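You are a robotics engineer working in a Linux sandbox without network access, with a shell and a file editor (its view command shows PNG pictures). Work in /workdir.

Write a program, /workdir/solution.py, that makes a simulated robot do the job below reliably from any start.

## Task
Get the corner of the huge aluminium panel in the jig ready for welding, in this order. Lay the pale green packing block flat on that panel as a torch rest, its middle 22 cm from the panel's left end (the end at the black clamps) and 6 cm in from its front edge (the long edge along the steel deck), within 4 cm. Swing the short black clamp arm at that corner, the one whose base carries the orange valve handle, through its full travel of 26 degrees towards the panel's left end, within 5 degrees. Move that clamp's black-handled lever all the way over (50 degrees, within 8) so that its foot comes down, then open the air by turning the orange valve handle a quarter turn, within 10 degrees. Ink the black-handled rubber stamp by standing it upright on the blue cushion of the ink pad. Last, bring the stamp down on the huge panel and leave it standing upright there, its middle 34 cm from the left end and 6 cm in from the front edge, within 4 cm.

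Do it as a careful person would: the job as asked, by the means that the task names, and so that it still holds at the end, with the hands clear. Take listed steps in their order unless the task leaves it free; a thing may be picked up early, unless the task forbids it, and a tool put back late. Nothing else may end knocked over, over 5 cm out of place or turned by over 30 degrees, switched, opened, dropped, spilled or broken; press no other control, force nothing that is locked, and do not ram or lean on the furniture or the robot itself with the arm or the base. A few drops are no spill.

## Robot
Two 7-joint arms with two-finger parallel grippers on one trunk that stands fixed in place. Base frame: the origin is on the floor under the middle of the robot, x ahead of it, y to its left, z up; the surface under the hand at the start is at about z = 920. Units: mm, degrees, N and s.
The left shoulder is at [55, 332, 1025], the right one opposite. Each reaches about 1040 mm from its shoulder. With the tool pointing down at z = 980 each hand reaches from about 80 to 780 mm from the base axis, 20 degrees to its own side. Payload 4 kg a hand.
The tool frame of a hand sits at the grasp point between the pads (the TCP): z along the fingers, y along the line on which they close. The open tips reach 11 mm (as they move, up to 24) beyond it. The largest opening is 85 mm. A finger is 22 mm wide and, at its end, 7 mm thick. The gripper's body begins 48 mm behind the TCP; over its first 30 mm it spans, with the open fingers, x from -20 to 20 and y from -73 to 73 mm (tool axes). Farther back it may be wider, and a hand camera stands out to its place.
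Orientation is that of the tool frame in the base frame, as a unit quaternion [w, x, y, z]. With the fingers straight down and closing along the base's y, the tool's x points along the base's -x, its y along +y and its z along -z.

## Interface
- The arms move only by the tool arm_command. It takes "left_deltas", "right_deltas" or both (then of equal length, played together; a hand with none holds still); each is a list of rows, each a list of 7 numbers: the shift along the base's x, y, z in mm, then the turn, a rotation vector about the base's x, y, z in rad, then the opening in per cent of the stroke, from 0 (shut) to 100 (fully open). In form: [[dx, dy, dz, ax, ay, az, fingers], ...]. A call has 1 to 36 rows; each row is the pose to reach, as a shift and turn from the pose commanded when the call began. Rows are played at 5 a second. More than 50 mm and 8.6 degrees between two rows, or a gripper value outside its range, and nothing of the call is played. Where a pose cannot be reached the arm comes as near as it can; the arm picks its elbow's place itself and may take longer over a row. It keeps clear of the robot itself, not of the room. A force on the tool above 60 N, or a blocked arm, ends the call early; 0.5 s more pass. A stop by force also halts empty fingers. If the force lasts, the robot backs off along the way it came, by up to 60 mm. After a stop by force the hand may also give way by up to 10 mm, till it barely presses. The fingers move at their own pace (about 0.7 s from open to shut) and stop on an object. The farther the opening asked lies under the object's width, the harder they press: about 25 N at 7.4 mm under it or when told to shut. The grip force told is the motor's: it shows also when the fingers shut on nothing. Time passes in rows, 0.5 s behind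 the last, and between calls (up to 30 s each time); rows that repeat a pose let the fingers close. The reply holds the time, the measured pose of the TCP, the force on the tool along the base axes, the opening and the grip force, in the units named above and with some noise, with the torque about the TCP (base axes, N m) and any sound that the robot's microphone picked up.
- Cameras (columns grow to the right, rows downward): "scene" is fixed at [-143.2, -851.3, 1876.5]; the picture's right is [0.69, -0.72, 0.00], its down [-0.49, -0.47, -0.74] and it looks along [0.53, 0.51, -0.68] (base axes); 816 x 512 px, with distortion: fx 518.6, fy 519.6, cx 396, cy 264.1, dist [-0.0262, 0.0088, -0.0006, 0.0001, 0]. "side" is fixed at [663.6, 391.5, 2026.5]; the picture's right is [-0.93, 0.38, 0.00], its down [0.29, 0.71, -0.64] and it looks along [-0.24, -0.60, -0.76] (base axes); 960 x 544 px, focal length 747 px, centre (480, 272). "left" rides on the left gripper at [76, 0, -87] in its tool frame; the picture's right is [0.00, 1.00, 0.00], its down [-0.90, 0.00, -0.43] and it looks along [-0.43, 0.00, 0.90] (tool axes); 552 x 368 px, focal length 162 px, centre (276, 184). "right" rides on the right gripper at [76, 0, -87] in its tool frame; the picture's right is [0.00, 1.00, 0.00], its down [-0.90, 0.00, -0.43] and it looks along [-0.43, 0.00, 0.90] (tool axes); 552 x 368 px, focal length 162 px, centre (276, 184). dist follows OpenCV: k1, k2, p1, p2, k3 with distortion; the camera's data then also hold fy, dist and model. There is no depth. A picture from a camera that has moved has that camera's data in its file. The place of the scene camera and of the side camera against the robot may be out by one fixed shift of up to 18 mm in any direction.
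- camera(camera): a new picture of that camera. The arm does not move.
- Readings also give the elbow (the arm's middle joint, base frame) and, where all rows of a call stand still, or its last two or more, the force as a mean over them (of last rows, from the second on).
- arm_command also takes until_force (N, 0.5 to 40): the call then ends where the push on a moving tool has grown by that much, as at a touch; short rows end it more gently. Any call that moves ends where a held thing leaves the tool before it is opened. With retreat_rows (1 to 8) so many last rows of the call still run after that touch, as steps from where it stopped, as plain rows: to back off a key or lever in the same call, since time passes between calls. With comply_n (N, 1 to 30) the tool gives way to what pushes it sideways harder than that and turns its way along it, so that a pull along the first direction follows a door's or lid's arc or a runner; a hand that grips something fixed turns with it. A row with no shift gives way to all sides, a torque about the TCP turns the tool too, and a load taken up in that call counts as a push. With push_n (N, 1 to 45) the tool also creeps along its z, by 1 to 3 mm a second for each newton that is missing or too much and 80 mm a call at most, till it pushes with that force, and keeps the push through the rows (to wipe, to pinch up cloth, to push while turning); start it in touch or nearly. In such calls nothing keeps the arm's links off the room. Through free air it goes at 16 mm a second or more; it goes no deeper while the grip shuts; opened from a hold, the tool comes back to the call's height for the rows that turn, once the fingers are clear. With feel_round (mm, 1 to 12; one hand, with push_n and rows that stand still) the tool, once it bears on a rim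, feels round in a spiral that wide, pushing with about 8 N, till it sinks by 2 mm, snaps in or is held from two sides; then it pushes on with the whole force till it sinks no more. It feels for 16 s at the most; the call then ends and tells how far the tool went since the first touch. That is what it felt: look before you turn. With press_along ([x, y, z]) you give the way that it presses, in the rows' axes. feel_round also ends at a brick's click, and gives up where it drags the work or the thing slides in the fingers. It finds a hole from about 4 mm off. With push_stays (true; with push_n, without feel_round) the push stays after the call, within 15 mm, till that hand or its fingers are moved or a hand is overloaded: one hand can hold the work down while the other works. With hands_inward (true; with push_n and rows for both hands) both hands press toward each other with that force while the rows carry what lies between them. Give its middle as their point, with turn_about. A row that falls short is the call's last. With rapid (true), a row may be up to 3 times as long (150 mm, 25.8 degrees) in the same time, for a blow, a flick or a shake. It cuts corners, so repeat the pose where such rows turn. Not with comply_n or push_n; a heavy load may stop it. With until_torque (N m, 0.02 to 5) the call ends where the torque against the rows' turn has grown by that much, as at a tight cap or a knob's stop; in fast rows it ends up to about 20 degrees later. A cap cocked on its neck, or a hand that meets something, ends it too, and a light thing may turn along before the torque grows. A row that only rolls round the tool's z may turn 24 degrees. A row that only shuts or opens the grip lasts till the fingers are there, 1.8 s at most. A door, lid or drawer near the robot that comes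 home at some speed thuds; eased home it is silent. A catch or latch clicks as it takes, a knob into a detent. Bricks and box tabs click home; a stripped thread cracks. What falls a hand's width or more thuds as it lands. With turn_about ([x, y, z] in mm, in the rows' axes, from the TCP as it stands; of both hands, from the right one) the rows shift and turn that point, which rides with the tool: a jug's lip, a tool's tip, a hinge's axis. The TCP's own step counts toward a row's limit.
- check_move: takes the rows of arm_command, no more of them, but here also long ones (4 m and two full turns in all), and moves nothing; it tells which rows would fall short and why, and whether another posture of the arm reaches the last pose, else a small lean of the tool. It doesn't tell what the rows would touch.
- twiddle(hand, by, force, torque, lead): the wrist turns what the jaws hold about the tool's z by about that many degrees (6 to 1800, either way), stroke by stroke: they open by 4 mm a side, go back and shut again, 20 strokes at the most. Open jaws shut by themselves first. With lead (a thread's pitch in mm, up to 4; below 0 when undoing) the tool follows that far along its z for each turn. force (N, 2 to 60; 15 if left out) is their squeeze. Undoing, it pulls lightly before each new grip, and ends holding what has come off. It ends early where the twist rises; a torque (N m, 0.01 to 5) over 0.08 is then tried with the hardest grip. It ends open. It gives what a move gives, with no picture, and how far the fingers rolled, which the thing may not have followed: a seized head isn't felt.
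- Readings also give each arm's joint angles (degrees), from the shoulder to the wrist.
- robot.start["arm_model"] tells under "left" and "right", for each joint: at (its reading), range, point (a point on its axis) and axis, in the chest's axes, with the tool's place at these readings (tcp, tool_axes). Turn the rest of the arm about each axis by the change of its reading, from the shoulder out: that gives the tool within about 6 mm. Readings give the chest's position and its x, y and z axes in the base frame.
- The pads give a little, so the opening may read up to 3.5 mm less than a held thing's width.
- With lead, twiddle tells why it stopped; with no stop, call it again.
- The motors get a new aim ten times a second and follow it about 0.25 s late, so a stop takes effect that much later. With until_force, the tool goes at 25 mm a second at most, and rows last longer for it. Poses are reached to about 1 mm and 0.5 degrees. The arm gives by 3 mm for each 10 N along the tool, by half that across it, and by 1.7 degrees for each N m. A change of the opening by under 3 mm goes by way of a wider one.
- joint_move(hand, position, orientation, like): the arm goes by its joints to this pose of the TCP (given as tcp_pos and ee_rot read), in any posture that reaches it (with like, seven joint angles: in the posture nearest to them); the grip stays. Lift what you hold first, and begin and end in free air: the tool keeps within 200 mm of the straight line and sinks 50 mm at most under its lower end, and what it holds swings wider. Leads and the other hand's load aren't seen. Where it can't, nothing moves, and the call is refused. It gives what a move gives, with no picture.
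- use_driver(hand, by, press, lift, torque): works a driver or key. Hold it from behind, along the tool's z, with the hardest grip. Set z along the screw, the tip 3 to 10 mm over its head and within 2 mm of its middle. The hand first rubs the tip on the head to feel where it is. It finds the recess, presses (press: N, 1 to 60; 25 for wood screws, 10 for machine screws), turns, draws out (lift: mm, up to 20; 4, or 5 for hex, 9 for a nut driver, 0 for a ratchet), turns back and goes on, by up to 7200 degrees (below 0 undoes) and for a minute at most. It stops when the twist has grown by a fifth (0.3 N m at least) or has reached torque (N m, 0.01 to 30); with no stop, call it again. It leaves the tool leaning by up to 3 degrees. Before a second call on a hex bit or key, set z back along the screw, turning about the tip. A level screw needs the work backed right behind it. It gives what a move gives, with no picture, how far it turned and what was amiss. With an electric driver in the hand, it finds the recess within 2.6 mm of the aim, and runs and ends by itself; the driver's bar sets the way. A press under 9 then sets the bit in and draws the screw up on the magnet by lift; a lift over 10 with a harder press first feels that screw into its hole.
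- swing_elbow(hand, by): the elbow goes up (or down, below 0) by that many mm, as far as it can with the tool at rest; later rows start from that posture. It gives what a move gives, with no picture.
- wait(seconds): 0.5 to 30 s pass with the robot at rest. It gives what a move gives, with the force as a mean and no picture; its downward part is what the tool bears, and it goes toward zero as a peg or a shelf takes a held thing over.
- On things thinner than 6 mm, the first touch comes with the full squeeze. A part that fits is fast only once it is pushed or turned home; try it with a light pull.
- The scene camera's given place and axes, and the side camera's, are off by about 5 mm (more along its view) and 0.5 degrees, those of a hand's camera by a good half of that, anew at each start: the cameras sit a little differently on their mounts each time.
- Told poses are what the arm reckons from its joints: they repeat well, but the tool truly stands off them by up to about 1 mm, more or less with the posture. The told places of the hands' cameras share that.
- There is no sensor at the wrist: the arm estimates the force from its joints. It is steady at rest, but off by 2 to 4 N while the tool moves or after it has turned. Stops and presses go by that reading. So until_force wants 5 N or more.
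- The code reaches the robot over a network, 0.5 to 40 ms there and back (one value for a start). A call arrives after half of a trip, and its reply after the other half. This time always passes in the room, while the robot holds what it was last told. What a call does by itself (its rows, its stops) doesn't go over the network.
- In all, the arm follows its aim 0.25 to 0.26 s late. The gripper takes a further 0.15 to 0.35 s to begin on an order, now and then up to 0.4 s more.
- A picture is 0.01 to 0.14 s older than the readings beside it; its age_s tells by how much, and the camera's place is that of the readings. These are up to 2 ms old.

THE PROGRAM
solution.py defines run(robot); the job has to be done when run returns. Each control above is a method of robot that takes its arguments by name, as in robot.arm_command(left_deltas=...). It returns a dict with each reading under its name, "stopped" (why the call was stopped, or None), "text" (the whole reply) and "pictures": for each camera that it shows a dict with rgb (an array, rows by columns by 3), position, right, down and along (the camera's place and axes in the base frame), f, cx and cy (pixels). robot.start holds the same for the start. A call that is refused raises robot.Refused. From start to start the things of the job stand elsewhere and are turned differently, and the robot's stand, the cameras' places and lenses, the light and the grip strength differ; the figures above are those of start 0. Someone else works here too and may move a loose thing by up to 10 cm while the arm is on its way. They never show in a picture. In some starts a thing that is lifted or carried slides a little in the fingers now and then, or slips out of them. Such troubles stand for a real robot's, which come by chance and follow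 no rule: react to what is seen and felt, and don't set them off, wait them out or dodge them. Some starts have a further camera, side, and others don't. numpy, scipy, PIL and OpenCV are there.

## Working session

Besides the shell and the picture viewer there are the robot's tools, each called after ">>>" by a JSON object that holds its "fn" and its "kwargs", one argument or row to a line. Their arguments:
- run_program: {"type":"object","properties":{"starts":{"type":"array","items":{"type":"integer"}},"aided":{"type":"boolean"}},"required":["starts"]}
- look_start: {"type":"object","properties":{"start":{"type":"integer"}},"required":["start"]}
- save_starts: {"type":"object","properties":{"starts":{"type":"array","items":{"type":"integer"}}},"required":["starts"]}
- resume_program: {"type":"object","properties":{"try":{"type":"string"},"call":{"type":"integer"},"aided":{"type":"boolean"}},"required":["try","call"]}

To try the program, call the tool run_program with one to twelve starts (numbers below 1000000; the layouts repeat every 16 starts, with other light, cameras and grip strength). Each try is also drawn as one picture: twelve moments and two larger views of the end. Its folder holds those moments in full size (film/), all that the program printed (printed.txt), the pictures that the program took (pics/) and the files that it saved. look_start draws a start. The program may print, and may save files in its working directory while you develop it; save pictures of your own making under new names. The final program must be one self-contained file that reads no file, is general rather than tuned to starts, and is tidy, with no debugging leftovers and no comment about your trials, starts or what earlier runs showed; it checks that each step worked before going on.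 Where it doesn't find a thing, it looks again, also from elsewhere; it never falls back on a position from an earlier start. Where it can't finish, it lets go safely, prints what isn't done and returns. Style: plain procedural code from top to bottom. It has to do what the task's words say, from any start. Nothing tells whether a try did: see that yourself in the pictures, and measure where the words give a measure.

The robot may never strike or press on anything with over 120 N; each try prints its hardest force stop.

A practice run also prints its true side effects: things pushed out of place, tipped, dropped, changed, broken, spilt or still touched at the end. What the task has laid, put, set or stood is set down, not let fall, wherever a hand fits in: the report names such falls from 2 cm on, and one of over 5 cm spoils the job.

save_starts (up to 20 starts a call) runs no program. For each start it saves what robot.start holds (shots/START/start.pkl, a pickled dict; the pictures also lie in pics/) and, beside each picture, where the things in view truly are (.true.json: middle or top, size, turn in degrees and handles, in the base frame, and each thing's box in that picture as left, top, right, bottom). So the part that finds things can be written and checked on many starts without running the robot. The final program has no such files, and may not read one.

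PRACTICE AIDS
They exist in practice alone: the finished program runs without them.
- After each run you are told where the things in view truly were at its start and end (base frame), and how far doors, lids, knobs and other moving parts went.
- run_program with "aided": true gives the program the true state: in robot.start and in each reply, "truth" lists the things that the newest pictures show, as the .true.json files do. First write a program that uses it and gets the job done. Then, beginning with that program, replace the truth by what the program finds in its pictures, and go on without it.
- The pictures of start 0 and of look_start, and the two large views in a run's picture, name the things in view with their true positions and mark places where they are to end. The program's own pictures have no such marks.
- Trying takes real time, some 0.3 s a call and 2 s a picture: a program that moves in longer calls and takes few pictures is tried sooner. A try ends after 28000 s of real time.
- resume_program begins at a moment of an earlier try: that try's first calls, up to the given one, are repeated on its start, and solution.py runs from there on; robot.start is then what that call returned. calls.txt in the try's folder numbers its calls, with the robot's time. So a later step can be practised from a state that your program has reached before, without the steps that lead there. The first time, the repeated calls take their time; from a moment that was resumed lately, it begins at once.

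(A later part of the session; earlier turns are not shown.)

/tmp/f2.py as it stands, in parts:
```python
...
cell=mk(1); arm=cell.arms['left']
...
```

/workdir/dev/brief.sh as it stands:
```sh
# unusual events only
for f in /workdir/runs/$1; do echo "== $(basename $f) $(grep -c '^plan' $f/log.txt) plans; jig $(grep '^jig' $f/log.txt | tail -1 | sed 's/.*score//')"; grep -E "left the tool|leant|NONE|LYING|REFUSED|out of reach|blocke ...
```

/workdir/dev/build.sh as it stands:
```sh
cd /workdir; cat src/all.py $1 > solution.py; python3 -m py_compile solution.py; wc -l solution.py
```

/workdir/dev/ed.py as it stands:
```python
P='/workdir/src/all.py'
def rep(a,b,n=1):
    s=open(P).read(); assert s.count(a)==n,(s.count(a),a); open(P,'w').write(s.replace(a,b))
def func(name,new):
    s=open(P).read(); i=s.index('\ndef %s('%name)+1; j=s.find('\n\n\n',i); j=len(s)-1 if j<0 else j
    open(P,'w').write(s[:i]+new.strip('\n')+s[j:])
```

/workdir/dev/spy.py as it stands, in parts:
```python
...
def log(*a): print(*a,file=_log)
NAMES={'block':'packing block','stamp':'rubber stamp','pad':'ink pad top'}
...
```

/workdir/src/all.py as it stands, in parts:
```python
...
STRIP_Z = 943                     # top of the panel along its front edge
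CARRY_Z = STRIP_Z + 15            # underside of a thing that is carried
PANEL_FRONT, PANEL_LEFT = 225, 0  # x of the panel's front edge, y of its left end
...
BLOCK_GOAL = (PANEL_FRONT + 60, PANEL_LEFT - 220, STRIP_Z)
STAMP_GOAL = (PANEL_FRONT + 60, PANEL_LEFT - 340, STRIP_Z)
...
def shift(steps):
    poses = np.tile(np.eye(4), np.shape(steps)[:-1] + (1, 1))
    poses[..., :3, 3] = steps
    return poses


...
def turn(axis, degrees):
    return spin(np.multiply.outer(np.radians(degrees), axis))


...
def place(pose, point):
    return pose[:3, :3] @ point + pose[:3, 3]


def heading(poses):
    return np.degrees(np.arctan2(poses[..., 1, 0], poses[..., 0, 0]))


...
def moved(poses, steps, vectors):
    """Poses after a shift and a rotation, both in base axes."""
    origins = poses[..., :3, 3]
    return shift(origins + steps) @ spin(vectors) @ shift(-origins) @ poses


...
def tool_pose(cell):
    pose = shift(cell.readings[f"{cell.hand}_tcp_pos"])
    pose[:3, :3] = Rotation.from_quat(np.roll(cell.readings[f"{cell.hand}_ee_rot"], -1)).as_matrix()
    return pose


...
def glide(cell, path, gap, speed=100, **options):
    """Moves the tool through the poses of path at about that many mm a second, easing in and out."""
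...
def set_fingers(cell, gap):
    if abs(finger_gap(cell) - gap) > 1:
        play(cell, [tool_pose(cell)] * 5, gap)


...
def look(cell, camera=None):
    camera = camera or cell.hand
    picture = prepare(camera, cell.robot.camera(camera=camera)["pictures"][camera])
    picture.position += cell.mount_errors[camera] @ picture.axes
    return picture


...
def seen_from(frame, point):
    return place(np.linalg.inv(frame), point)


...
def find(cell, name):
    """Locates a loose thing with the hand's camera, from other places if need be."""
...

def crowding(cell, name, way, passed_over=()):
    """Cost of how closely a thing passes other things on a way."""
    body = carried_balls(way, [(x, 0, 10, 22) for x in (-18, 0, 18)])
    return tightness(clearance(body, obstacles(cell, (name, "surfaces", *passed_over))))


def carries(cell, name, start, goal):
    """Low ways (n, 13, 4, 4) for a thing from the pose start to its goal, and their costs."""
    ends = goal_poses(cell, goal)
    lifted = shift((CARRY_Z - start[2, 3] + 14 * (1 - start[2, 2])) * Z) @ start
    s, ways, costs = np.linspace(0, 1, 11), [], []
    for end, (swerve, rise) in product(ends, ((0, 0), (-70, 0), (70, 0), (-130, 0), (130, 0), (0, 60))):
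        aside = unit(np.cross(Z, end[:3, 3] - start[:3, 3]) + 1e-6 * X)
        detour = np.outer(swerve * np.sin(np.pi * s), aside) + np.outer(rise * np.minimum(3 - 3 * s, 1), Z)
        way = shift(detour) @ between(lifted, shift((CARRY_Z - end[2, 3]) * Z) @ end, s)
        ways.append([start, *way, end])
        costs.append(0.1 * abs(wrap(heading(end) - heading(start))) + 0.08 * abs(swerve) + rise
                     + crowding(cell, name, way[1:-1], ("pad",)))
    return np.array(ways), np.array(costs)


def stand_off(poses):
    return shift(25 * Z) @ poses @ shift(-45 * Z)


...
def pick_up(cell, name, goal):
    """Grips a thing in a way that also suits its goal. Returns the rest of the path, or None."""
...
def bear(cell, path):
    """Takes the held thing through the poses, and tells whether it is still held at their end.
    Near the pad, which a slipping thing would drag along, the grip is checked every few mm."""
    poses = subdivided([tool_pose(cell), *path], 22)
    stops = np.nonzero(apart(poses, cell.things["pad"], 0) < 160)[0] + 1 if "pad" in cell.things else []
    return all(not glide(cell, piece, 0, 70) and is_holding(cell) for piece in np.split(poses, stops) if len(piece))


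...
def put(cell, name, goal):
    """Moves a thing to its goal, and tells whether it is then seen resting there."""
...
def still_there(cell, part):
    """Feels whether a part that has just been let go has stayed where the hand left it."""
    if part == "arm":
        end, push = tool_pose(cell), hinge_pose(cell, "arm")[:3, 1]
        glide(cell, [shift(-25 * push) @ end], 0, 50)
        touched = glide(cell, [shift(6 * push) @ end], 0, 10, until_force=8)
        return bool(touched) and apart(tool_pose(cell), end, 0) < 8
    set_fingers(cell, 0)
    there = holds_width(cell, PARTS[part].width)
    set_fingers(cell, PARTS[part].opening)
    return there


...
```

```bash
cd /workdir; cp src/all.py old/all_r020.py; sh dev/brief.sh '020_*' | cut -c1-200; grep -c "" runs/020_start110/log.txt; n=$(grep -n "work valve" runs/020_start110/log.txt | cut -d: -f1); tail -n +$n runs/020_start110/log.txt | grep -v "^   #.*camera" | cut -c1-150 | awk '{print}' | sed 's/ q \[.*\] / /' | head -150
```

```text
== 020_start101 10 plans; jig  43.7 err [-1.5 -1. ]
== 020_start103 10 plans; jig  52.4 err [ 0.5 -0.5]
== 020_start104 10 plans; jig  42.4 err [-4.  0.]
== 020_start105 10 plans; jig  61.4 err [1.  2.5]
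== 020_start106 11 plans; jig  52.5 err [ 5. -4.]
== 020_start108 10 plans; jig  51.6 err [-0.5 -2. ]
spot stamp aside [ 341. -554.  932.] -13 LYING fit 0.73 err 15 dyaw -25 ([352.0, -544.0, 957.0], -168.0, 0)
== 020_start109 10 plans; jig  70.8 err [-2.5 -0.5]
== 020_start110 12 plans; jig  46.5 err [-0.5  0. ]
   # 21 arm_c  7 t 47.4 p [319.8, -736.6, 985.3] F [-0.1, -0.5, 0.7] gap 0.0  stopped in row 7 (right hand): the held thing left the tool; the commanded pose is now the measured one
still_there arm -> False
still_there arm -> False
   # 171 arm_c  23 9 t 332.2 p [461.1, -722.9, 1032.9] F [1.5, -0.4, 9.9] gap 0.0  stopped in row 8 (right hand): the force on the tool changed by as much as was asked; the commanded pose no
== 020_start111 11 plans; jig  72.1 err [-1.5 -0.5]
   # 19 arm_c  9 9 t 37.2 p [622.6, -421.6, 973.5] F [-0.1, -0.4, 0.9] gap 34.7  stopped in row 6 (right hand): the force on the tool changed by as much as was asked; the commanded pose now 
== 020_start96 9 plans; jig  48.0 err [ 4. -1.]
== 020_start98 10 plans; jig  45.1 err [4.  1.5]
== 020_start99 10 plans; jig  45.7 err [ 4. -1.]
spot stamp aside [ 372. -558.  932.] -5 LYING fit 0.73 err 21 dyaw -17 ([373.0, -579.0, 957.0], -168.0, 0)
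286
work valve -> True
spot pad  [ 459. -721.  920.] 49 up fit 0.68 err 4 dyaw 2 
spot stamp  [ 488. -590.  920.] 153 up fit 0.81 err 3 dyaw 0 
rests_at stamp pad -> False
plan (2016, 15) lean 0 3.0 8.0 8.0 34.0 nan
   # 142 arm_c  14 t 288.9 p [263.0, -387.7, 1170.8] F [0.5, -0.3, 1.9] gap 41.6 cpu 2.7
   # 143 arm_c  11 t 291.6 p [352.5, -439.1, 1131.2] F [-1.0, -1.7, 1.1] gap 41.6 
   # 144 arm_c  10 t 294.1 p [453.8, -451.7, 1108.5] F [-1.3, -0.5, 1.8] gap 41.6 
   # 145 arm_c  10 t 296.6 p [504.1, -481.3, 1118.3] F [-2.7, 1.1, 1.3] gap 41.6 
   # 146 arm_c  10 t 299.1 p [495.3, -542.0, 1128.1] F [-1.8, -0.1, 1.6] gap 41.6 
   # 147 arm_c  11 t 301.8 p [487.9, -590.4, 1055.9] F [1.1, 0.1, 0.3] gap 41.6 
   # 148 arm_c  5 t 303.9 p [487.5, -590.1, 1056.2] F [0.8, -0.2, 0.5] gap 60.7 
spot stamp  [ 485. -590.  920.] 153 up fit 0.97 err 3 dyaw 0 
   # 150 arm_c  3 10 t 306.2 p [485.3, -589.6, 1028.1] F [-0.9, 1.0, -0.6] gap 60.7 
spot stamp  [ 486. -589.  920.] 153 up fit 0.97 err 2 dyaw 0 
   # 152 arm_c  3 10 t 308.3 p [484.4, -589.3, 1006.2] F [-0.5, 0.1, 1.2] gap 60.7 
spot stamp  [ 486. -589.  920.] 152 up fit 0.96 err 2 dyaw -1 
   # 154 arm_c  3 10 t 310.5 p [485.5, -590.3, 986.6] F [-0.5, 0.6, -0.1] gap 60.7 
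spot stamp  [ 486. -589.  920.] 153 up fit 0.94 err 2 dyaw 0 
close_in stamp -> True
   # 156 arm_c  5 t 313.2 p [485.4, -590.2, 987.3] F [-0.7, 0.3, 0.2] gap 27.1 
   # 157 arm_c  3 t 314.3 p [485.1, -590.5, 1005.4] F [0.5, -0.5, -0.5] gap 27.1 
   # 158 arm_c  5 t 315.8 p [484.6, -603.0, 1023.5] F [0.1, -0.2, -1.2] gap 27.1 
   # 159 arm_c  4 t 317.1 p [481.8, -615.0, 1023.7] F [1.2, -0.3, -0.6] gap 27.1 
   # 160 arm_c  4 t 318.4 p [479.1, -630.2, 1024.7] F [0.3, -0.1, 0.1] gap 27.1 
   # 161 arm_c  4 t 319.7 p [476.1, -641.7, 1023.9] F [0.0, -1.4, -0.9] gap 27.1 
   # 162 arm_c  4 t 321.0 p [473.7, -655.4, 1024.0] F [-0.3, -0.5, -0.2] gap 27.1 
   # 163 arm_c  4 t 322.3 p [469.1, -669.0, 1024.4] F [0.1, -0.6, -0.4] gap 27.1 
   # 164 arm_c  4 t 323.6 p [467.7, -681.4, 1023.5] F [-0.7, 0.4, -0.9] gap 27.1 
   # 165 arm_c  4 t 324.9 p [464.5, -694.2, 1023.6] F [-0.4, 0.6, -0.6] gap 27.1 
   # 166 arm_c  4 t 326.2 p [461.4, -708.1, 1024.2] F [-1.7, -0.9, 0.2] gap 27.1 
   # 167 arm_c  4 t 327.5 p [457.9, -721.3, 1024.5] F [-2.4, 0.0, 0.3] gap 27.1 
spot pad  [ 459. -718.  920.] 48 up fit 0.77 err 2 dyaw 1 
   # 169 arm_c  2 t 328.6 p [459.5, -722.5, 1026.3] F [-2.5, 0.0, 3.4] gap 25.7 
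   # 170 arm_c  16 6 t 330.1 p [460.5, -722.2, 1026.9] F [1.4, -0.1, 3.5] gap 25.1  stopped in row 5 (right hand): th
   # 171 arm_c  23 9 t 332.2 p [461.1, -722.9, 1032.9] F [1.5, -0.4, 9.9] gap 0.0  stopped in row 8 (right hand): the
   # 172 arm_c  5 t 334.8 p [461.1, -723.0, 1033.0] F [0.5, 0.2, 0.2] gap 43.9 
   # 173 arm_c  7 t 336.6 p [459.8, -722.8, 1095.8] F [0.7, 0.7, 0.1] gap 43.9 
spot pad  [ 459. -718.  920.] 47 up fit 0.76 err 2 dyaw 0 
spot stamp  [ 455. -732.  934.] 35 up fit 0.94 err 2 dyaw -2 
rests_at stamp pad -> True
put stamp pad -> True
spot stamp  [ 455. -731.  934.] 35 up fit 0.94 err 2 dyaw -2 
rests_at stamp -> False
plan (12096, 15) lean 15 0.0 12.0 12.0 15.0 nan
   # 177 arm_c  7 t 341.5 p [443.4, -725.6, 1068.4] F [-0.3, 0.6, 0.1] gap 43.9 cpu 1.7
   # 178 arm_c  5 t 343.4 p [443.0, -725.3, 1068.6] F [-0.2, 0.0, 0.0] gap 60.1 
spot stamp  [ 454. -731.  934.] 35 up fit 0.94 err 1 dyaw -2 
   # 180 arm_c  3 10 t 345.5 p [446.2, -726.9, 1041.1] F [0.3, 0.4, 0.0] gap 60.1 
spot stamp  [ 454. -731.  934.] 36 up fit 0.95 err 1 dyaw -1 
   # 182 arm_c  3 10 t 347.4 p [450.2, -728.9, 1020.2] F [-0.3, 0.2, 1.2] gap 60.1 
spot stamp  [ 455. -731.  934.] 38 up fit 0.96 err 2 dyaw 1 
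   # 184 arm_c  3 10 t 349.4 p [452.8, -730.7, 1000.1] F [-0.6, -0.1, -0.5] gap 60.1 
spot stamp  [ 455. -731.  934.] 34 up fit 0.83 err 1 dyaw -3 
close_in stamp -> True
   # 186 arm_c  5 t 352.0 p [452.8, -730.6, 1000.3] F [-0.3, -0.1, -0.8] gap 27.1 
   # 187 arm_c  2 t 352.9 p [453.0, -730.5, 1011.5] F [-0.1, 0.1, -1.5] gap 27.1 
   # 188 arm_c  2 t 353.9 p [452.9, -731.4, 1025.0] F [-0.7, -0.6, -0.7] gap 27.1 
   # 189 arm_c  3 t 354.9 p [467.2, -719.8, 1023.0] F [0.8, -0.2, -1.1] gap 27.1 
   # 190 arm_c  3 t 356.1 p [480.9, -712.1, 1023.2] F [0.6, 0.0, -1.1] gap 27.1 
   # 191 arm_c  3 t 357.2 p [494.2, -701.6, 1024.1] F [0.7, 1.1, -1.7] gap 27.1 
   # 192 arm_c  3 t 358.3 p [507.2, -692.3, 1023.8] F [-0.1, 1.6, -2.4] gap 27.1 
   # 193 arm_c  3 t 359.4 p [521.5, -682.7, 1023.8] F [0.1, -0.6, -2.7] gap 27.1 
   # 194 arm_c  3 t 360.5 p [534.4, -672.6, 1023.4] F [-0.8, -1.3, -2.0] gap 27.1 
   # 195 arm_c  3 t 361.6 p [548.3, -663.4, 1024.4] F [-0.3, 0.6, -2.3] gap 27.1 
   # 196 arm_c  17 t 365.5 p [724.1, -537.1, 1023.5] F [-1.1, 0.2, -1.0] gap 27.1 
   # 197 arm_c  2 t 366.4 p [724.6, -538.4, 1023.1] F [-1.2, 0.3, -0.5] gap 27.1 
   # 198 arm_c  11 6 t 368.9 p [723.9, -538.0, 1009.3] F [1.3, -0.5, 0.4] gap 27.1  stopped in row 10 (right hand): th
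   # 199 arm_c  5 t 370.8 p [723.9, -538.0, 1009.3] F [1.4, -0.6, 0.2] gap 43.9 
   # 200 arm_c  7 t 372.7 p [714.8, -532.7, 1077.5] F [0.8, -1.0, -1.0] gap 43.9 
spot stamp  [ 726. -539.  943.] 32 up fit 0.97 err 3 dyaw -1 
rests_at stamp -> True
put stamp -> True
plan (168, 1) lean 15 0.0 6.0 6.0 11.0 nan
   # 202 arm_c  11 t 376.4 p [578.9, -478.6, 1192.7] F [1.1, -1.3, -1.9] gap 43.9 
hover -> True
spot block  [ 727. -417.  943.] 59 up fit 0.91 err 1 dyaw -2 
rests_at block -> True
put block -> True
spot stamp  [ 725. -536.  943.] 33 up fit 0.95 err 2 dyaw 0 
rests_at stamp -> True
put stamp -> True
plan (168, 1) lean 15 0.0 6.0 6.0 6.0 nan
   # 205 arm_c  2 t 379.4 p [580.0, -479.8, 1192.6] F [0.5, -1.4, -1.6] gap 43.9 cpu 1.3
hover -> True
```

```bash
cd /workdir && n=$(grep -n "put block" runs/020_start110/log.txt | head -1| cut -d: -f1); m=$(grep -n "work arm" runs/020_start110/log.txt | cut -d: -f1); sed -n "${n},${m}p" runs/020_start110/log.txt | sed 's/ q \[[^]]*\] / /' | cut -c1-130; head -12 runs/020_start110/log.txt | cut -c1-140; sed -n 28,50p runs/020_start110/log.txt | sed 's/ q \[[^]]*\] / /' | cut -c1-140
```

```text
put block -> True
plan (1008, 11) lean 80 2.0 0.0 6.0 17.0 nan
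   # 56 arm_c  11 t 100.0 p [649.1, -488.2, 1117.1] F [-2.1, -0.3, 0.0] gap 53.1 cpu 1.5
   # 57 arm_c  11 t 102.8 p [595.1, -428.4, 1115.2] F [-1.5, -1.0, -0.6] gap 53.1 
   # 58 arm_c  5 t 105.1 p [595.5, -428.6, 1115.1] F [-1.6, -0.5, -1.0] gap 0.0 
   # 59 arm_c  4 22 t 107.4 p [627.8, -398.4, 1106.1] F [-0.3, -0.4, 1.1] gap 0.0 
   # 60 arm_c  6 22 t 109.1 p [636.1, -393.1, 1107.4] F [-7.7, -5.7, -0.1] gap 0.0 
   # 61 arm_c  7 22 t 111.0 p [651.2, -376.1, 1107.4] F [-5.9, -7.0, 1.1] gap 0.0 
   # 62 arm_c  6 22 t 112.7 p [661.0, -363.3, 1107.0] F [-4.4, -9.2, 0.8] gap 0.0 
   # 63 arm_c  6 22 t 114.4 p [670.2, -350.6, 1107.4] F [-2.3, -8.4, 1.4] gap 0.0 
   # 64 arm_c  6 22 t 116.1 p [679.5, -334.3, 1107.1] F [1.2, -10.3, 1.2] gap 0.0 
   # 65 arm_c  6 22 t 117.8 p [686.0, -321.5, 1107.0] F [3.4, -12.2, 3.9] gap 0.0 
   # 66 arm_c  6 22 t 119.5 p [693.2, -304.7, 1107.0] F [3.2, -9.9, 1.1] gap 0.0 
   # 67 arm_c  36 12 t 124.7 p [700.1, -289.0, 1107.1] F [-0.9, -1.7, 0.6] gap 0.0  stopped in row 24 (right hand): the force on t
stroke -> 25.65829145728643
   # 68 arm_c  4 t 126.0 p [698.4, -313.3, 1107.1] F [-0.2, 0.1, -0.5] gap 0.0 
   # 69 arm_c  17 8 t 129.9 p [700.6, -289.0, 1106.7] F [-0.6, -6.5, 1.4] gap 0.0 
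still_there arm -> False
   # 70 arm_c  5 t 131.4 p [686.3, -325.3, 1115.0] F [0.4, 1.6, 0.4] gap 0.0 
plan (1008, 11) lean 76 1.0 0.0 6.0 10.0 nan
   # 71 arm_c  5 t 133.6 p [680.6, -338.3, 1117.1] F [-0.6, -0.4, 0.9] gap 0.0 
   # 72 arm_c  4 22 t 135.8 p [694.9, -297.3, 1106.4] F [1.4, 0.0, -0.7] gap 0.0 
   # 73 arm_c  2 22 t 136.8 p [695.0, -297.3, 1107.2] F [-0.5, -0.3, -0.1] gap 0.0 
   # 74 arm_c  2 22 t 137.7 p [696.2, -296.6, 1106.1] F [-0.1, -0.3, 0.9] gap 0.0 
   # 75 arm_c  2 22 t 138.6 p [694.8, -295.0, 1107.2] F [0.0, -0.1, 0.1] gap 0.0 
   # 76 arm_c  2 22 t 139.5 p [696.2, -295.2, 1106.0] F [-0.5, -0.2, -0.2] gap 0.0 
   # 77 arm_c  2 22 t 140.4 p [696.5, -293.6, 1107.3] F [1.5, -0.5, -0.2] gap 0.0 
   # 78 arm_c  2 22 t 141.3 p [696.5, -293.7, 1106.3] F [-0.1, 0.3, -0.1] gap 0.0 
   # 79 arm_c  2 22 t 142.2 p [696.5, -293.7, 1106.4] F [0.4, 0.0, -0.4] gap 0.0 
   # 80 arm_c  26 12 t 145.7 p [698.3, -289.1, 1106.7] F [0.3, -0.7, 0.0] gap 0.0  stopped in row 15 (right hand): the force on th
stroke -> 25.53849650261357
   # 81 arm_c  4 t 147.2 p [696.9, -313.2, 1106.5] F [-3.3, 2.9, 0.9] gap 0.0 
   # 82 arm_c  17 8 t 151.1 p [698.1, -288.9, 1106.4] F [0.5, -7.8, -0.8] gap 0.0 
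still_there arm -> False
   # 83 arm_c  5 t 152.6 p [686.5, -325.5, 1118.0] F [2.0, -0.5, -1.5] gap 0.0 
plan (1008, 11) lean 73 1.0 0.0 6.0 13.0 nan
   # 84 arm_c  6 t 155.1 p [682.3, -338.6, 1119.0] F [2.4, -0.6, -1.1] gap 0.0 
   # 85 arm_c  4 22 t 157.4 p [694.6, -298.2, 1106.2] F [0.5, -1.6, -0.8] gap 0.0 
   # 86 arm_c  2 22 t 158.3 p [694.8, -297.1, 1106.3] F [-0.4, 0.7, 0.2] gap 0.0 
   # 87 arm_c  2 22 t 159.2 p [695.1, -297.5, 1106.2] F [0.1, 0.0, 0.0] gap 0.0 
   # 88 arm_c  2 22 t 160.1 p [694.8, -295.8, 1106.9] F [0.5, -0.4, 0.4] gap 0.0 
   # 89 arm_c  2 22 t 161.0 p [694.8, -295.8, 1106.9] F [-0.2, 0.1, 0.0] gap 0.0 
   # 90 arm_c  2 22 t 161.9 p [695.8, -295.0, 1105.8] F [0.4, 0.6, -0.7] gap 0.0 
   # 91 arm_c  2 22 t 162.8 p [695.8, -293.7, 1105.9] F [0.1, 1.0, 0.5] gap 0.0 
   # 92 arm_c  2 22 t 163.7 p [695.9, -293.7, 1106.5] F [-0.5, 0.2, -1.0] gap 0.0 
   # 93 arm_c  26 12 t 167.2 p [698.5, -289.0, 1106.8] F [0.2, -3.2, 1.0] gap 0.0  stopped in row 15 (right hand): the force on th
stroke -> 25.61656797915996
   # 94 arm_c  4 t 168.6 p [696.7, -313.6, 1106.2] F [0.0, -0.8, 1.3] gap 0.0 
   # 95 arm_c  17 8 t 172.8 p [697.9, -289.1, 1106.6] F [-0.5, -1.4, 0.4] gap 0.0  stopped in row 17 (right hand): the force on th
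still_there arm -> True
   # 96 arm_c  5 t 174.3 p [689.8, -330.4, 1120.7] F [0.8, -0.3, 0.1] gap 0.0 
work arm -> True
jig [ 435. -225.] 0.35 score 2.3 err [ -4. -25.]
spot pad aside [ 447. -723.  920.] 50 up fit 0.79 err 11 dyaw 3 ([457.0, -717.0, 934.0], -133.0, None)
spot block aside [ 280. -742.  920.] 147 up fit 0.74 err 11 dyaw 3 ([290.0, -738.0, 928.0], 144.0, 0)
plan (168, 1) lean 0 6.0 0.0 0.0 42.0 nan
   # 1 arm_c  13 t 10.0 p [327.4, -513.2, 1197.1] F [0.6, -1.6, 0.1] gap 85.1 q [57, -27, 53, 87, 27, 96, 144] cpu 6.8
   # 2 arm_c  12 t 12.9 p [321.0, -634.4, 1099.1] F [-1.1, -0.3, 0.1] gap 85.1 q [61, -29, 84, 92, 26, 81, 121] 
   # 3 arm_c  10 t 15.4 p [323.3, -695.9, 1078.6] F [-2.9, -1.0, 0.6] gap 85.1 q [85, -31, 115, 75, 25, 91, 83] 
   # 4 arm_c  12 t 18.3 p [331.8, -646.4, 1199.0] F [-3.1, -1.5, -0.2] gap 85.1 q [95, -19, 127, 61, 16, 105, 38] 
hover -> True
   # 5 camera right
mount [ 1.8 -0.4  1.2]
   # 6 camera right
   # 16 arm_c  3 10 t 40.1 p [281.8, -732.2, 966.1] F [-0.9, 1.1, -0.2] gap 66.3 
   # 17 camera right
spot block  [ 289. -738.  920.] 142 up fit 0.84 err 1 dyaw -2 
   # 18 arm_c  3 10 t 42.2 p [287.2, -736.1, 946.7] F [-0.3, -1.2, 1.2] gap 66.3 
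   # 19 camera right
spot block  [ 288. -736.  920.] 144 up fit 0.62 err 2 dyaw 0 
close_in block -> True
   # 20 arm_c  5 t 45.3 p [287.4, -736.1, 947.1] F [0.2, -1.4, 1.0] gap 37.3 
   # 21 arm_c  7 t 47.4 p [319.8, -736.6, 985.3] F [-0.1, -0.5, 0.7] gap 0.0  stopped in row 7 (right hand): the held thing left the tool; t
   # 22 arm_c  5 t 49.5 p [319.7, -736.5, 985.2] F [0.3, -0.6, 0.6] gap 43.9 
   # 23 arm_c  7 t 51.4 p [301.2, -724.2, 1049.0] F [0.0, -0.7, 0.3] gap 43.9 
   # 24 camera right
spot block  [ 287. -739.  920.] 142 up fit 0.95 err 2 dyaw -1 
rests_at block -> False
plan (1872, 15) lean 30 0.0 46.0 51.0 55.0 nan
   # 25 arm_c  4 t 54.1 p [267.8, -723.8, 1009.9] F [-0.1, -0.9, 0.6] gap 43.9 cpu 1.5
   # 26 arm_c  5 t 56.2 p [268.3, -724.3, 1010.1] F [-0.5, -0.6, 0.2] gap 66.0 
   # 27 camera right
spot block  [ 288. -737.  920.] 143 up fit 0.90 err 1 dyaw 0 
   # 28 arm_c  3 10 t 58.5 p [275.6, -728.8, 985.1] F [2.1, -0.6, 0.6] gap 66.0 
   # 29 camera right
spot block  [ 288. -738.  920.] 142 up fit 0.90 err 1 dyaw -1 
   # 30 arm_c  3 10 t 60.5 p [281.2, -731.7, 965.8] F [-2.3, -0.1, -0.4] gap 66.0 
```

```bash
cd /workdir && PYTHONPATH=dev python3 - <<'E'
from ed import *
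rep("glide(cell, [shift(6 * push) @ end], 0, 10, until_force=8)","glide(cell, [shift(14 * push) @ end], 0, 10, until_force=8)")
E
cat dev/drop.py; cat dev/brief.sh; cat dev/sum.sh
```

```text
def drop_at(cell,name,xy,yaw):
    global goal_poses,set_down
    g0,s0=goal_poses,set_down
    goal_poses=lambda cell,goal: cell.jig@shift((*xy,STRIP_Z))@turn(Z,(yaw,yaw+180))
    for _ in range(4):
        if not find(cell,name): break
        path=pick_up(cell,name,(0,0,0))
        if path is not None and bear(cell,path[1:-2]):
            set_fingers(cell,50); glide(cell,[stand_off(tool_pose(cell))],50); break
    goal_poses=g0; look(cell,'scene'); look(cell)
    t=SPY.truth[NAMES[name]]; print('dropped',name,xy,yaw,'->',seen_from(cell.jig,t['centre']).round(),t['yaw'],t['tilt'],t['foot_top_z'],'call',SPY.n); log('DROPPED')
def _test(cell,part):
    lay=int(SPY.start['truth'] and [x for x in SPY.start['truth'] if x['name']=='packing block'][0]['centre'][0])
    for name,xy,yaw in TESTS[lay]:
        if xy[0]=='pad': xy=seen_from(cell.jig,place(cell.things['pad'],(*xy[1:],0)))[:2].round()
        drop_at(cell,name,xy,yaw)
        ok=put(cell,name,BLOCK_GOAL if name=='block' else STAMP_GOAL); print('  recovered',ok)
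    return False
work=_test
TESTS={226:[('block',(205,-330),90),('stamp',(205,-430),0),('stamp',(205,-430),90)],
       305:[('block',(222,-330),90),('block',(190,-330),60),('stamp',(225,-430),90),('stamp',(185,-430),45)]}
# unusual events only
for f in /workdir/runs/$1; do echo "== $(basename $f) $(grep -c '^plan' $f/log.txt) plans; jig $(grep '^jig' $f/log.txt | tail -1 | sed 's/.*score//')"; grep -E "left the tool|leant|NONE|LYING|REFUSED|out of reach|blocked|(hover|put|work|still_there|see_valve|close_in).* False|arm_c +[0-9]+ (9|10|15|18|22)? ?t .*stopped|sound|heard" $f/log.txt | sed 's/ q \[[^]]*\]//' | cut -c1-190; done
for f in "$@"; do echo "=== $f"; grep -v "^   #" /workdir/runs/$f/log.txt | grep -v "aside" | sed -e 's/ up fit/ f/; s/  */ /g' | awk '{ if ($1=="spot" && $0 !~ /NOT|LYING|\(/) {printf "%s:%s/%s ", $2, $(NF-4), $(NF-2)} else print }' | cut -c1-200; done
```

```bash
cd /workdir && PYTHONPATH=dev python3 - <<'E'
from ed import *
rep("CARRY_Z = STRIP_Z + 15 ","CARRY_Z = STRIP_Z + 19 ")
rep("def crowding(cell, name, way, passed_over=()):","def crowding(cell, name, way):")
rep('(name, "surfaces", *passed_over)','(name, "surfaces")')
rep('crowding(cell, name, way[1:-1], ("pad",))','crowding(cell, name, way[1:-1])')
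E
cat > dev/drop.py <<'E'

def drop_at(cell,name,xy,yaw,tilt):
    global goal_poses,set_down
    g0,s0=goal_poses,set_down
    goal_poses=lambda cell,goal: cell.jig@shift((*xy,STRIP_Z))@turn(Z,(yaw,yaw+180))
    for _ in range(4):
        if not find(cell,name): break
        path=pick_up(cell,name,(0,0,0))
        if path is not None and bear(cell,path[1:-2]):
            if tilt:
                axis=(cell.jig@turn(Z,yaw))[:3,0]
                glide(cell,[moved(tool_pose(cell),-3*Z,np.radians(tilt)*axis)],0,80)
            set_fingers(cell,50); glide(cell,[stand_off(tool_pose(cell))],50); break
    goal_poses=g0; look(cell,'scene'); look(cell)
    t=SPY.truth[NAMES[name]]; print('dropped',name,xy,yaw,'->',seen_from(cell.jig,t['centre']).round(),t['yaw'],t['tilt'],t['foot_top_z'],'call',SPY.n); log('DROPPED')
def _test(cell,part):
    lay=int(SPY.start['truth'] and [x for x in SPY.start['truth'] if x['name']=='packing block'][0]['centre'][0])
    for name,xy,yaw,tilt in TESTS[lay]:
        if xy[0]=='pad':
            yaw+=heading(cell.things['pad'])-heading(cell.jig); xy=seen_from(cell.jig,place(cell.things['pad'],(*xy[1:],0)))[:2].round()
        drop_at(cell,name,xy,yaw,tilt)
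        ok=put(cell,name,BLOCK_GOAL if name=='block' else STAMP_GOAL); print('  recovered',ok)
        if not ok: break
    return False
work=_test
TESTS={226:[('stamp',('pad',0,0),0,25),('stamp',('pad',58,0),0,0),('stamp',('pad',0,60),0,0)],
       305:[('stamp',(120,-420),90,-25),('stamp',(270,-400),0,25),('stamp',(290,-400),90,25)],
       210:[('stamp',('pad',0,-60),0,0),('stamp',('pad',0,-75),0,-25),('stamp',('pad',0,75),0,25)],
       187:[('block',('pad',50,0),0,0),('stamp',(130,-380),0,25),('stamp',('pad',95,0),90,-25)]}
E
sh dev/build.sh "dev/spy.py dev/drop.py"
```

```text
1218 solution.py
```

>>> {"fn": "run_program", "kwargs": {
  "starts": [99,101,98,103],
  "aided": true
}}

```text
start 99: the program ran to its end; ended at 141 s after 82 calls; force stops 0; side effects: stamp tipped; stamp was dropped, not set down; rubber stamp was let fall 5 cm into its place; picture: runs/021_start99/film.png
truly, at the start (base frame, mm): packing block middle [226.0, -631.0, 928.0], turned 73.0 degrees; large aluminium panel middle [1600.0, -1700.0, 895.0], turned -90.0 degrees; front short clamp arm middle [414.0, -240.0, 1123.0], turned to -26.0 degrees (shut 0.0, open -26.0); front short clamp lever middle [528.0, -343.0, 1215.0], turned to 0.0 degrees (shut 0.0, open 50.0); orange air valve lever middle [265.0, -153.0, 1111.0], turned to 0.0 degrees (shut 0.0, open 90.0); rubber stamp middle [373.0, -579.0, 957.0], turned -168.0 degrees; ink pad top [296.0, -812.0, 934.0], turned -61.0 degrees; front long clamp arm middle [348.0, 249.0, 1099.0], turned to 0.0 degrees (shut 0.0, open -55.0); ink pad middle [328.0, -794.0, 928.0], turned -61.0 degrees; front long clamp lever middle [384.0, 588.0, 1233.0], turned to 0.0 degrees (shut 0.0, open 70.0);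 front long clamp foot middle [348.0, 683.0, 1005.0], slid to 0.0 (shut 0.0, open 44.0); aluminium test panel middle [190.0, -1060.0, 931.0], turned -87.0 degrees
truly, at the end (base frame, mm): packing block middle [627.0, -421.0, 951.0], turned 90.0 degrees; large aluminium panel middle [1600.0, -1700.0, 895.0], turned -90.0 degrees; front short clamp arm middle [414.0, -240.0, 1123.0], turned to -26.0 degrees (shut 0.0, open -26.0); front short clamp lever middle [528.0, -343.0, 1215.0], turned to 0.0 degrees (shut 0.0, open 50.0); orange air valve lever middle [265.0, -153.0, 1111.0], turned to 0.0 degrees (shut 0.0, open 90.0); rubber stamp middle [251.0, -829.0, 942.0], turned 145.0 degrees; ink pad top [296.0, -812.0, 934.0], turned -61.0 degrees; front long clamp arm middle [348.0, 249.0, 1099.0], turned to 0.0 degrees (shut 0.0, open -55.0); ink pad middle [328.0, -794.0, 928.0], turned -61.0 degrees; front long clamp lever middle [384.0, 588.0, 1233.0], turned to 0.0 degrees (shut 0.0, open 70.0); aluminium test panel middle [190.0, -1060.0, 931.0], turned -87.0 degrees; aluminium test panel middle [400.0, -1040.0, 931.0], turned -94.0 degrees; front long clamp foot middle [348.0, 683.0, 1005.0], slid to 0.0 (shut 0.0, open 44.0); wire brush middle [-41.0, -985.0, 940.0], turned -90.0 degrees
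truly, parts that move: front short clamp arm turns from 0 (shut) to -26 (open) degrees: -26 at the start, -26 to -26 on the way, -26 at the end; front short clamp lever turns from 0 (shut) to 50 (open) degrees: 0 at the start, 0 to 0 on the way, 0 at the end; orange air valve lever turns from 0 (shut) to 90 (open) degrees: 0 at the start, 0 to 0 on the way, 0 at the end; front long clamp arm turns from 0 (shut) to -55 (open) degrees: 0 at the start, 0 to 0 on the way, 0 at the end; front long clamp lever turns from 0 (shut) to 70 (open) degrees: 0 at the start, 0 to 0 on the way, 0 at the end; front long clamp foot slides from 0 (shut) to 44 (open) mm: 0 at the start, 0 to 0 on the way, 0 at the end; front short clamp foot slides from 0 (shut) to 44 (open) mm: 0 at the start, 0 to 0 on the way, 0 at the end
Done: find the jig
Done: lay the packing block on the panel
dropped stamp [ -46. -610.] 120.15000000000254 -> [ -90. -628.  942.] 145.0 107 [917.0, 968.0] call 51
  recovered False
Not done: swing the short clamp arm; move the clamp's lever over; open the air valve; ink the stamp; stand the stamp on the panel; confirm that block and stamp are in place

start 101: the program ran to its end; ended at 232 s after 137 calls; force stops 0; side effects: none; picture: runs/021_start101/film.png
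truly, at the start (base frame, mm): packing block middle [305.0, -575.0, 928.0], turned -77.0 degrees; large aluminium panel middle [1650.0, -1700.0, 895.0], turned -90.0 degrees; front short clamp arm middle [464.0, -240.0, 1123.0], turned to -26.0 degrees (shut 0.0, open -26.0); front short clamp lever middle [578.0, -343.0, 1215.0], turned to 0.0 degrees (shut 0.0, open 50.0); orange air valve lever middle [315.0, -153.0, 1111.0], turned to 0.0 degrees (shut 0.0, open 90.0); rubber stamp middle [399.0, -566.0, 957.0], turned -159.0 degrees; ink pad top [251.0, -735.0, 934.0], turned -171.0 degrees; front long clamp arm middle [398.0, 249.0, 1099.0], turned to 0.0 degrees (shut 0.0, open -55.0); ink pad middle [256.0, -771.0, 928.0], turned -171.0 degrees; front long clamp lever middle [434.0, 588.0, 1233.0], turned to 0.0 degrees (shut 0.0, open 70.0); front long clamp foot middle [398.0, 683.0, 1005.0], slid to 0.0 (shut 0.0, open 44.0); wire brush middle [9.0, -984.0, 940.0], turned -90.0 degrees
truly, at the end (base frame, mm): packing block middle [672.0, -422.0, 951.0], turned -88.0 degrees; large aluminium panel middle [1650.0, -1700.0, 895.0], turned -90.0 degrees; front short clamp arm middle [464.0, -240.0, 1123.0], turned to -26.0 degrees (shut 0.0, open -26.0); front short clamp lever middle [578.0, -343.0, 1215.0], turned to 0.0 degrees (shut 0.0, open 50.0); orange air valve lever middle [315.0, -153.0, 1111.0], turned to 0.0 degrees (shut 0.0, open 90.0); rubber stamp middle [671.0, -541.0, 980.0], turned 91.0 degrees; ink pad top [251.0, -735.0, 934.0], turned -171.0 degrees; front long clamp arm middle [398.0, 249.0, 1099.0], turned to 0.0 degrees (shut 0.0, open -55.0); front short clamp foot middle [637.0, -335.0, 1007.0], slid to 0.0 (shut 0.0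, open 44.0); front long clamp lever middle [434.0, 588.0, 1233.0], turned to 0.0 degrees (shut 0.0, open 70.0); front long clamp foot middle [398.0, 683.0, 1005.0], slid to 0.0 (shut 0.0, open 44.0)
truly, parts that move: front short clamp arm turns from 0 (shut) to -26 (open) degrees: -26 at the start, -26 to -26 on the way, -26 at the end; front short clamp lever turns from 0 (shut) to 50 (open) degrees: 0 at the start, 0 to 0 on the way, 0 at the end; orange air valve lever turns from 0 (shut) to 90 (open) degrees: 0 at the start, 0 to 0 on the way, 0 at the end; front long clamp arm turns from 0 (shut) to -55 (open) degrees: 0 at the start, 0 to 0 on the way, 0 at the end; front long clamp lever turns from 0 (shut) to 70 (open) degrees: 0 at the start, 0 to 0 on the way, 0 at the end; front long clamp foot slides from 0 (shut) to 44 (open) mm: 0 at the start, 0 to 0 on the way, 0 at the end; front short clamp foot slides from 0 (shut) to 44 (open) mm: 0 at the start, 0 to 0 on the way, 0 at the end
Done: find the jig
Done: lay the packing block on the panel
dropped stamp (120, -420) 90 -> [ 128. -447.  957.] -79.0 0 [920.0, 995.0] call 45
  recovered True
dropped stamp (270, -400) 0 -> [ 273. -383.  980.] -176.0 0 [943.0, 1018.0] call 79
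  recovered True
dropped stamp (290, -400) 90 -> [ 280. -401.  980.] 92.0 0 [943.0, 1018.0] call 120
  recovered True
Not done: swing the short clamp arm; move the clamp's lever over; open the air valve; ink the stamp; stand the stamp on the panel; confirm that block and stamp are in place

start 98: the program ran to its end; ended at 284 s after 192 calls; force stops 0; side effects: stamp tipped; picture: runs/021_start98/film.png
truly, at the start (base frame, mm): packing block middle [210.0, -573.0, 928.0], turned -146.0 degrees; large aluminium panel middle [1600.0, -1700.0, 895.0], turned -90.0 degrees; front short clamp arm middle [414.0, -240.0, 1123.0], turned to -26.0 degrees (shut 0.0, open -26.0); front short clamp lever middle [528.0, -343.0, 1215.0], turned to 0.0 degrees (shut 0.0, open 50.0); orange air valve lever middle [265.0, -153.0, 1111.0], turned to 0.0 degrees (shut 0.0, open 90.0); rubber stamp middle [396.0, -596.0, 957.0], turned -29.0 degrees; ink pad top [344.0, -712.0, 934.0], turned -127.0 degrees; front long clamp arm middle [348.0, 249.0, 1099.0], turned to 0.0 degrees (shut 0.0, open -55.0); ink pad middle [373.0, -734.0, 928.0], turned -127.0 degrees; front long clamp lever middle [384.0, 588.0, 1233.0], turned to 0.0 degrees (shut 0.0, open 70.0); front long clamp foot middle [348.0, 683.0, 1005.0], slid to 0.0 (shut 0.0, open 44.0); wire brush middle [-41.0, -968.0, 940.0], turned -90.0 degrees; aluminium test panel middle [190.0, -1060.0, 931.0], turned -87.0 degrees
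truly, at the end (base frame, mm): packing block middle [625.0, -419.0, 951.0], turned 91.0 degrees; large aluminium panel middle [1600.0, -1700.0, 895.0], turned -90.0 degrees; front short clamp arm middle [414.0, -240.0, 1123.0], turned to -26.0 degrees (shut 0.0, open -26.0); front short clamp lever middle [528.0, -343.0, 1215.0], turned to 0.0 degrees (shut 0.0, open 50.0); orange air valve lever middle [265.0, -153.0, 1111.0], turned to 0.0 degrees (shut 0.0, open 90.0); rubber stamp middle [394.0, -729.0, 945.0], turned -119.0 degrees; ink pad top [344.0, -712.0, 934.0], turned -127.0 degrees; ink pad middle [373.0, -734.0, 928.0], turned -127.0 degrees; front long clamp arm middle [348.0, 249.0, 1099.0], turned to 0.0 degrees (shut 0.0, open -55.0); front long clamp lever middle [384.0, 588.0, 1233.0], turned to 0.0 degrees (shut 0.0, open 70.0); aluminium test panel middle [400.0, -1040.0, 931.0], turned -94.0 degrees; front long clamp foot middle [348.0, 683.0, 1005.0], slid to 0.0 (shut 0.0, open 44.0); aluminium test panel middle [190.0, -1060.0, 931.0], turned -87.0 degrees; front short clamp foot middle [587.0, -335.0, 1007.0], slid to 0.0 (shut 0.0, open 44.0)
truly, parts that move: front short clamp arm turns from 0 (shut) to -26 (open) degrees: -26 at the start, -26 to -26 on the way, -26 at the end; front short clamp lever turns from 0 (shut) to 50 (open) degrees: 0 at the start, 0 to 0 on the way, 0 at the end; orange air valve lever turns from 0 (shut) to 90 (open) degrees: 0 at the start, 0 to 0 on the way, 0 at the end; front long clamp arm turns from 0 (shut) to -55 (open) degrees: 0 at the start, 0 to 0 on the way, 0 at the end; front long clamp lever turns from 0 (shut) to 70 (open) degrees: 0 at the start, 0 to 0 on the way, 0 at the end; front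 long clamp foot slides from 0 (shut) to 44 (open) mm: 0 at the start, 0 to 0 on the way, 0 at the end; front short clamp foot slides from 0 (shut) to 44 (open) mm: 0 at the start, 0 to 0 on the way, 0 at the end
Done: find the jig
Done: lay the packing block on the panel
dropped stamp [  53. -549.] 53.20000000000254 -> [  44. -553.  961.] -128.0 0 [924.0, 999.0] call 56
  recovered True
dropped stamp [  60. -558.] 52.20000000000256 -> [  52. -531.  945.] -119.0 75 [922.0, 968.0] call 100
  recovered False
Not done: swing the short clamp arm; move the clamp's lever over; open the air valve; ink the stamp; stand the stamp on the panel; confirm that block and stamp are in place

start 103: the program ran to its end; ended at 169 s after 125 calls; force stops 0; side effects: none; picture: runs/021_start103/film.png
truly, at the start (base frame, mm): packing block middle [187.0, -662.0, 928.0], turned -111.0 degrees; large aluminium panel middle [1600.0, -1650.0, 895.0], turned -90.0 degrees; front short clamp arm middle [414.0, -190.0, 1123.0], turned to -26.0 degrees (shut 0.0, open -26.0); front short clamp lever middle [528.0, -293.0, 1215.0], turned to 0.0 degrees (shut 0.0, open 50.0); orange air valve lever middle [265.0, -103.0, 1111.0], turned to 0.0 degrees (shut 0.0, open 90.0); rubber stamp middle [380.0, -472.0, 957.0], turned -90.0 degrees; ink pad top [329.0, -711.0, 934.0], turned 12.0 degrees; front long clamp arm middle [348.0, 299.0, 1099.0], turned to 0.0 degrees (shut 0.0, open -55.0); ink pad middle [321.0, -676.0, 928.0], turned 12.0 degrees; front long clamp lever middle [384.0, 638.0, 1233.0], turned to 0.0 degrees (shut 0.0, open 70.0); wire brush middle [-41.0, -857.0, 940.0], turned -90.0 degrees; aluminium test panel middle [190.0, -1010.0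, 931.0], turned -87.0 degrees; front long clamp foot middle [348.0, 733.0, 1005.0], slid to 0.0 (shut 0.0, open 44.0)
truly, at the end (base frame, mm): packing block middle [384.0, -714.0, 944.0], turned -169.0 degrees; large aluminium panel middle [1600.0, -1650.0, 895.0], turned -90.0 degrees; front short clamp arm middle [414.0, -190.0, 1123.0], turned to -26.0 degrees (shut 0.0, open -26.0); front short clamp lever middle [528.0, -293.0, 1215.0], turned to 0.0 degrees (shut 0.0, open 50.0); orange air valve lever middle [265.0, -103.0, 1111.0], turned to 0.0 degrees (shut 0.0, open 90.0); rubber stamp middle [380.0, -472.0, 957.0], turned -90.0 degrees; ink pad top [329.0, -712.0, 934.0], turned 12.0 degrees; ink pad middle [321.0, -677.0, 928.0], turned 12.0 degrees; front long clamp arm middle [348.0, 299.0, 1099.0], turned to 0.0 degrees (shut 0.0, open -55.0); aluminium test panel middle [400.0, -990.0, 931.0], turned -94.0 degrees; front long clamp lever middle [384.0, 638.0, 1233.0], turned to 0.0 degrees (shut 0.0, open 70.0); aluminium test panel middle [190.0, -1010.0, 931.0], turned -87.0 degrees; wire brush middle [-41.0, -857.0, 940.0], turned -90.0 degrees; front long clamp foot middle [348.0, 733.0, 1005.0], slid to 0.0 (shut 0.0, open 44.0)
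truly, parts that move: front short clamp arm turns from 0 (shut) to -26 (open) degrees: -26 at the start, -26 to -26 on the way, -26 at the end; front short clamp lever turns from 0 (shut) to 50 (open) degrees: 0 at the start, 0 to 0 on the way, 0 at the end; orange air valve lever turns from 0 (shut) to 90 (open) degrees: 0 at the start, 0 to 0 on the way, 0 at the end; front long clamp arm turns from 0 (shut) to -55 (open) degrees: 0 at the start, 0 to 0 on the way, 0 at the end; front long clamp lever turns from 0 (shut) to 70 (open) degrees: 0 at the start, 0 to 0 on the way, 0 at the end; front long clamp foot slides from 0 (shut) to 44 (open) mm: 0 at the start, 0 to 0 on the way, 0 at the end; front short clamp foot slides from 0 (shut) to 44 (open) mm: 0 at the start, 0 to 0 on the way, 0 at the end
Done: find the jig
Done: lay the packing block on the panel
dropped block [  38. -552.] 11.850000000002566 -> [  40. -551.  944.] -168.0 0 [936.0, 952.0] call 55
  recovered False
Not done: swing the short clamp arm; move the clamp's lever over; open the air valve; ink the stamp; stand the stamp on the panel; confirm that block and stamp are in place
```

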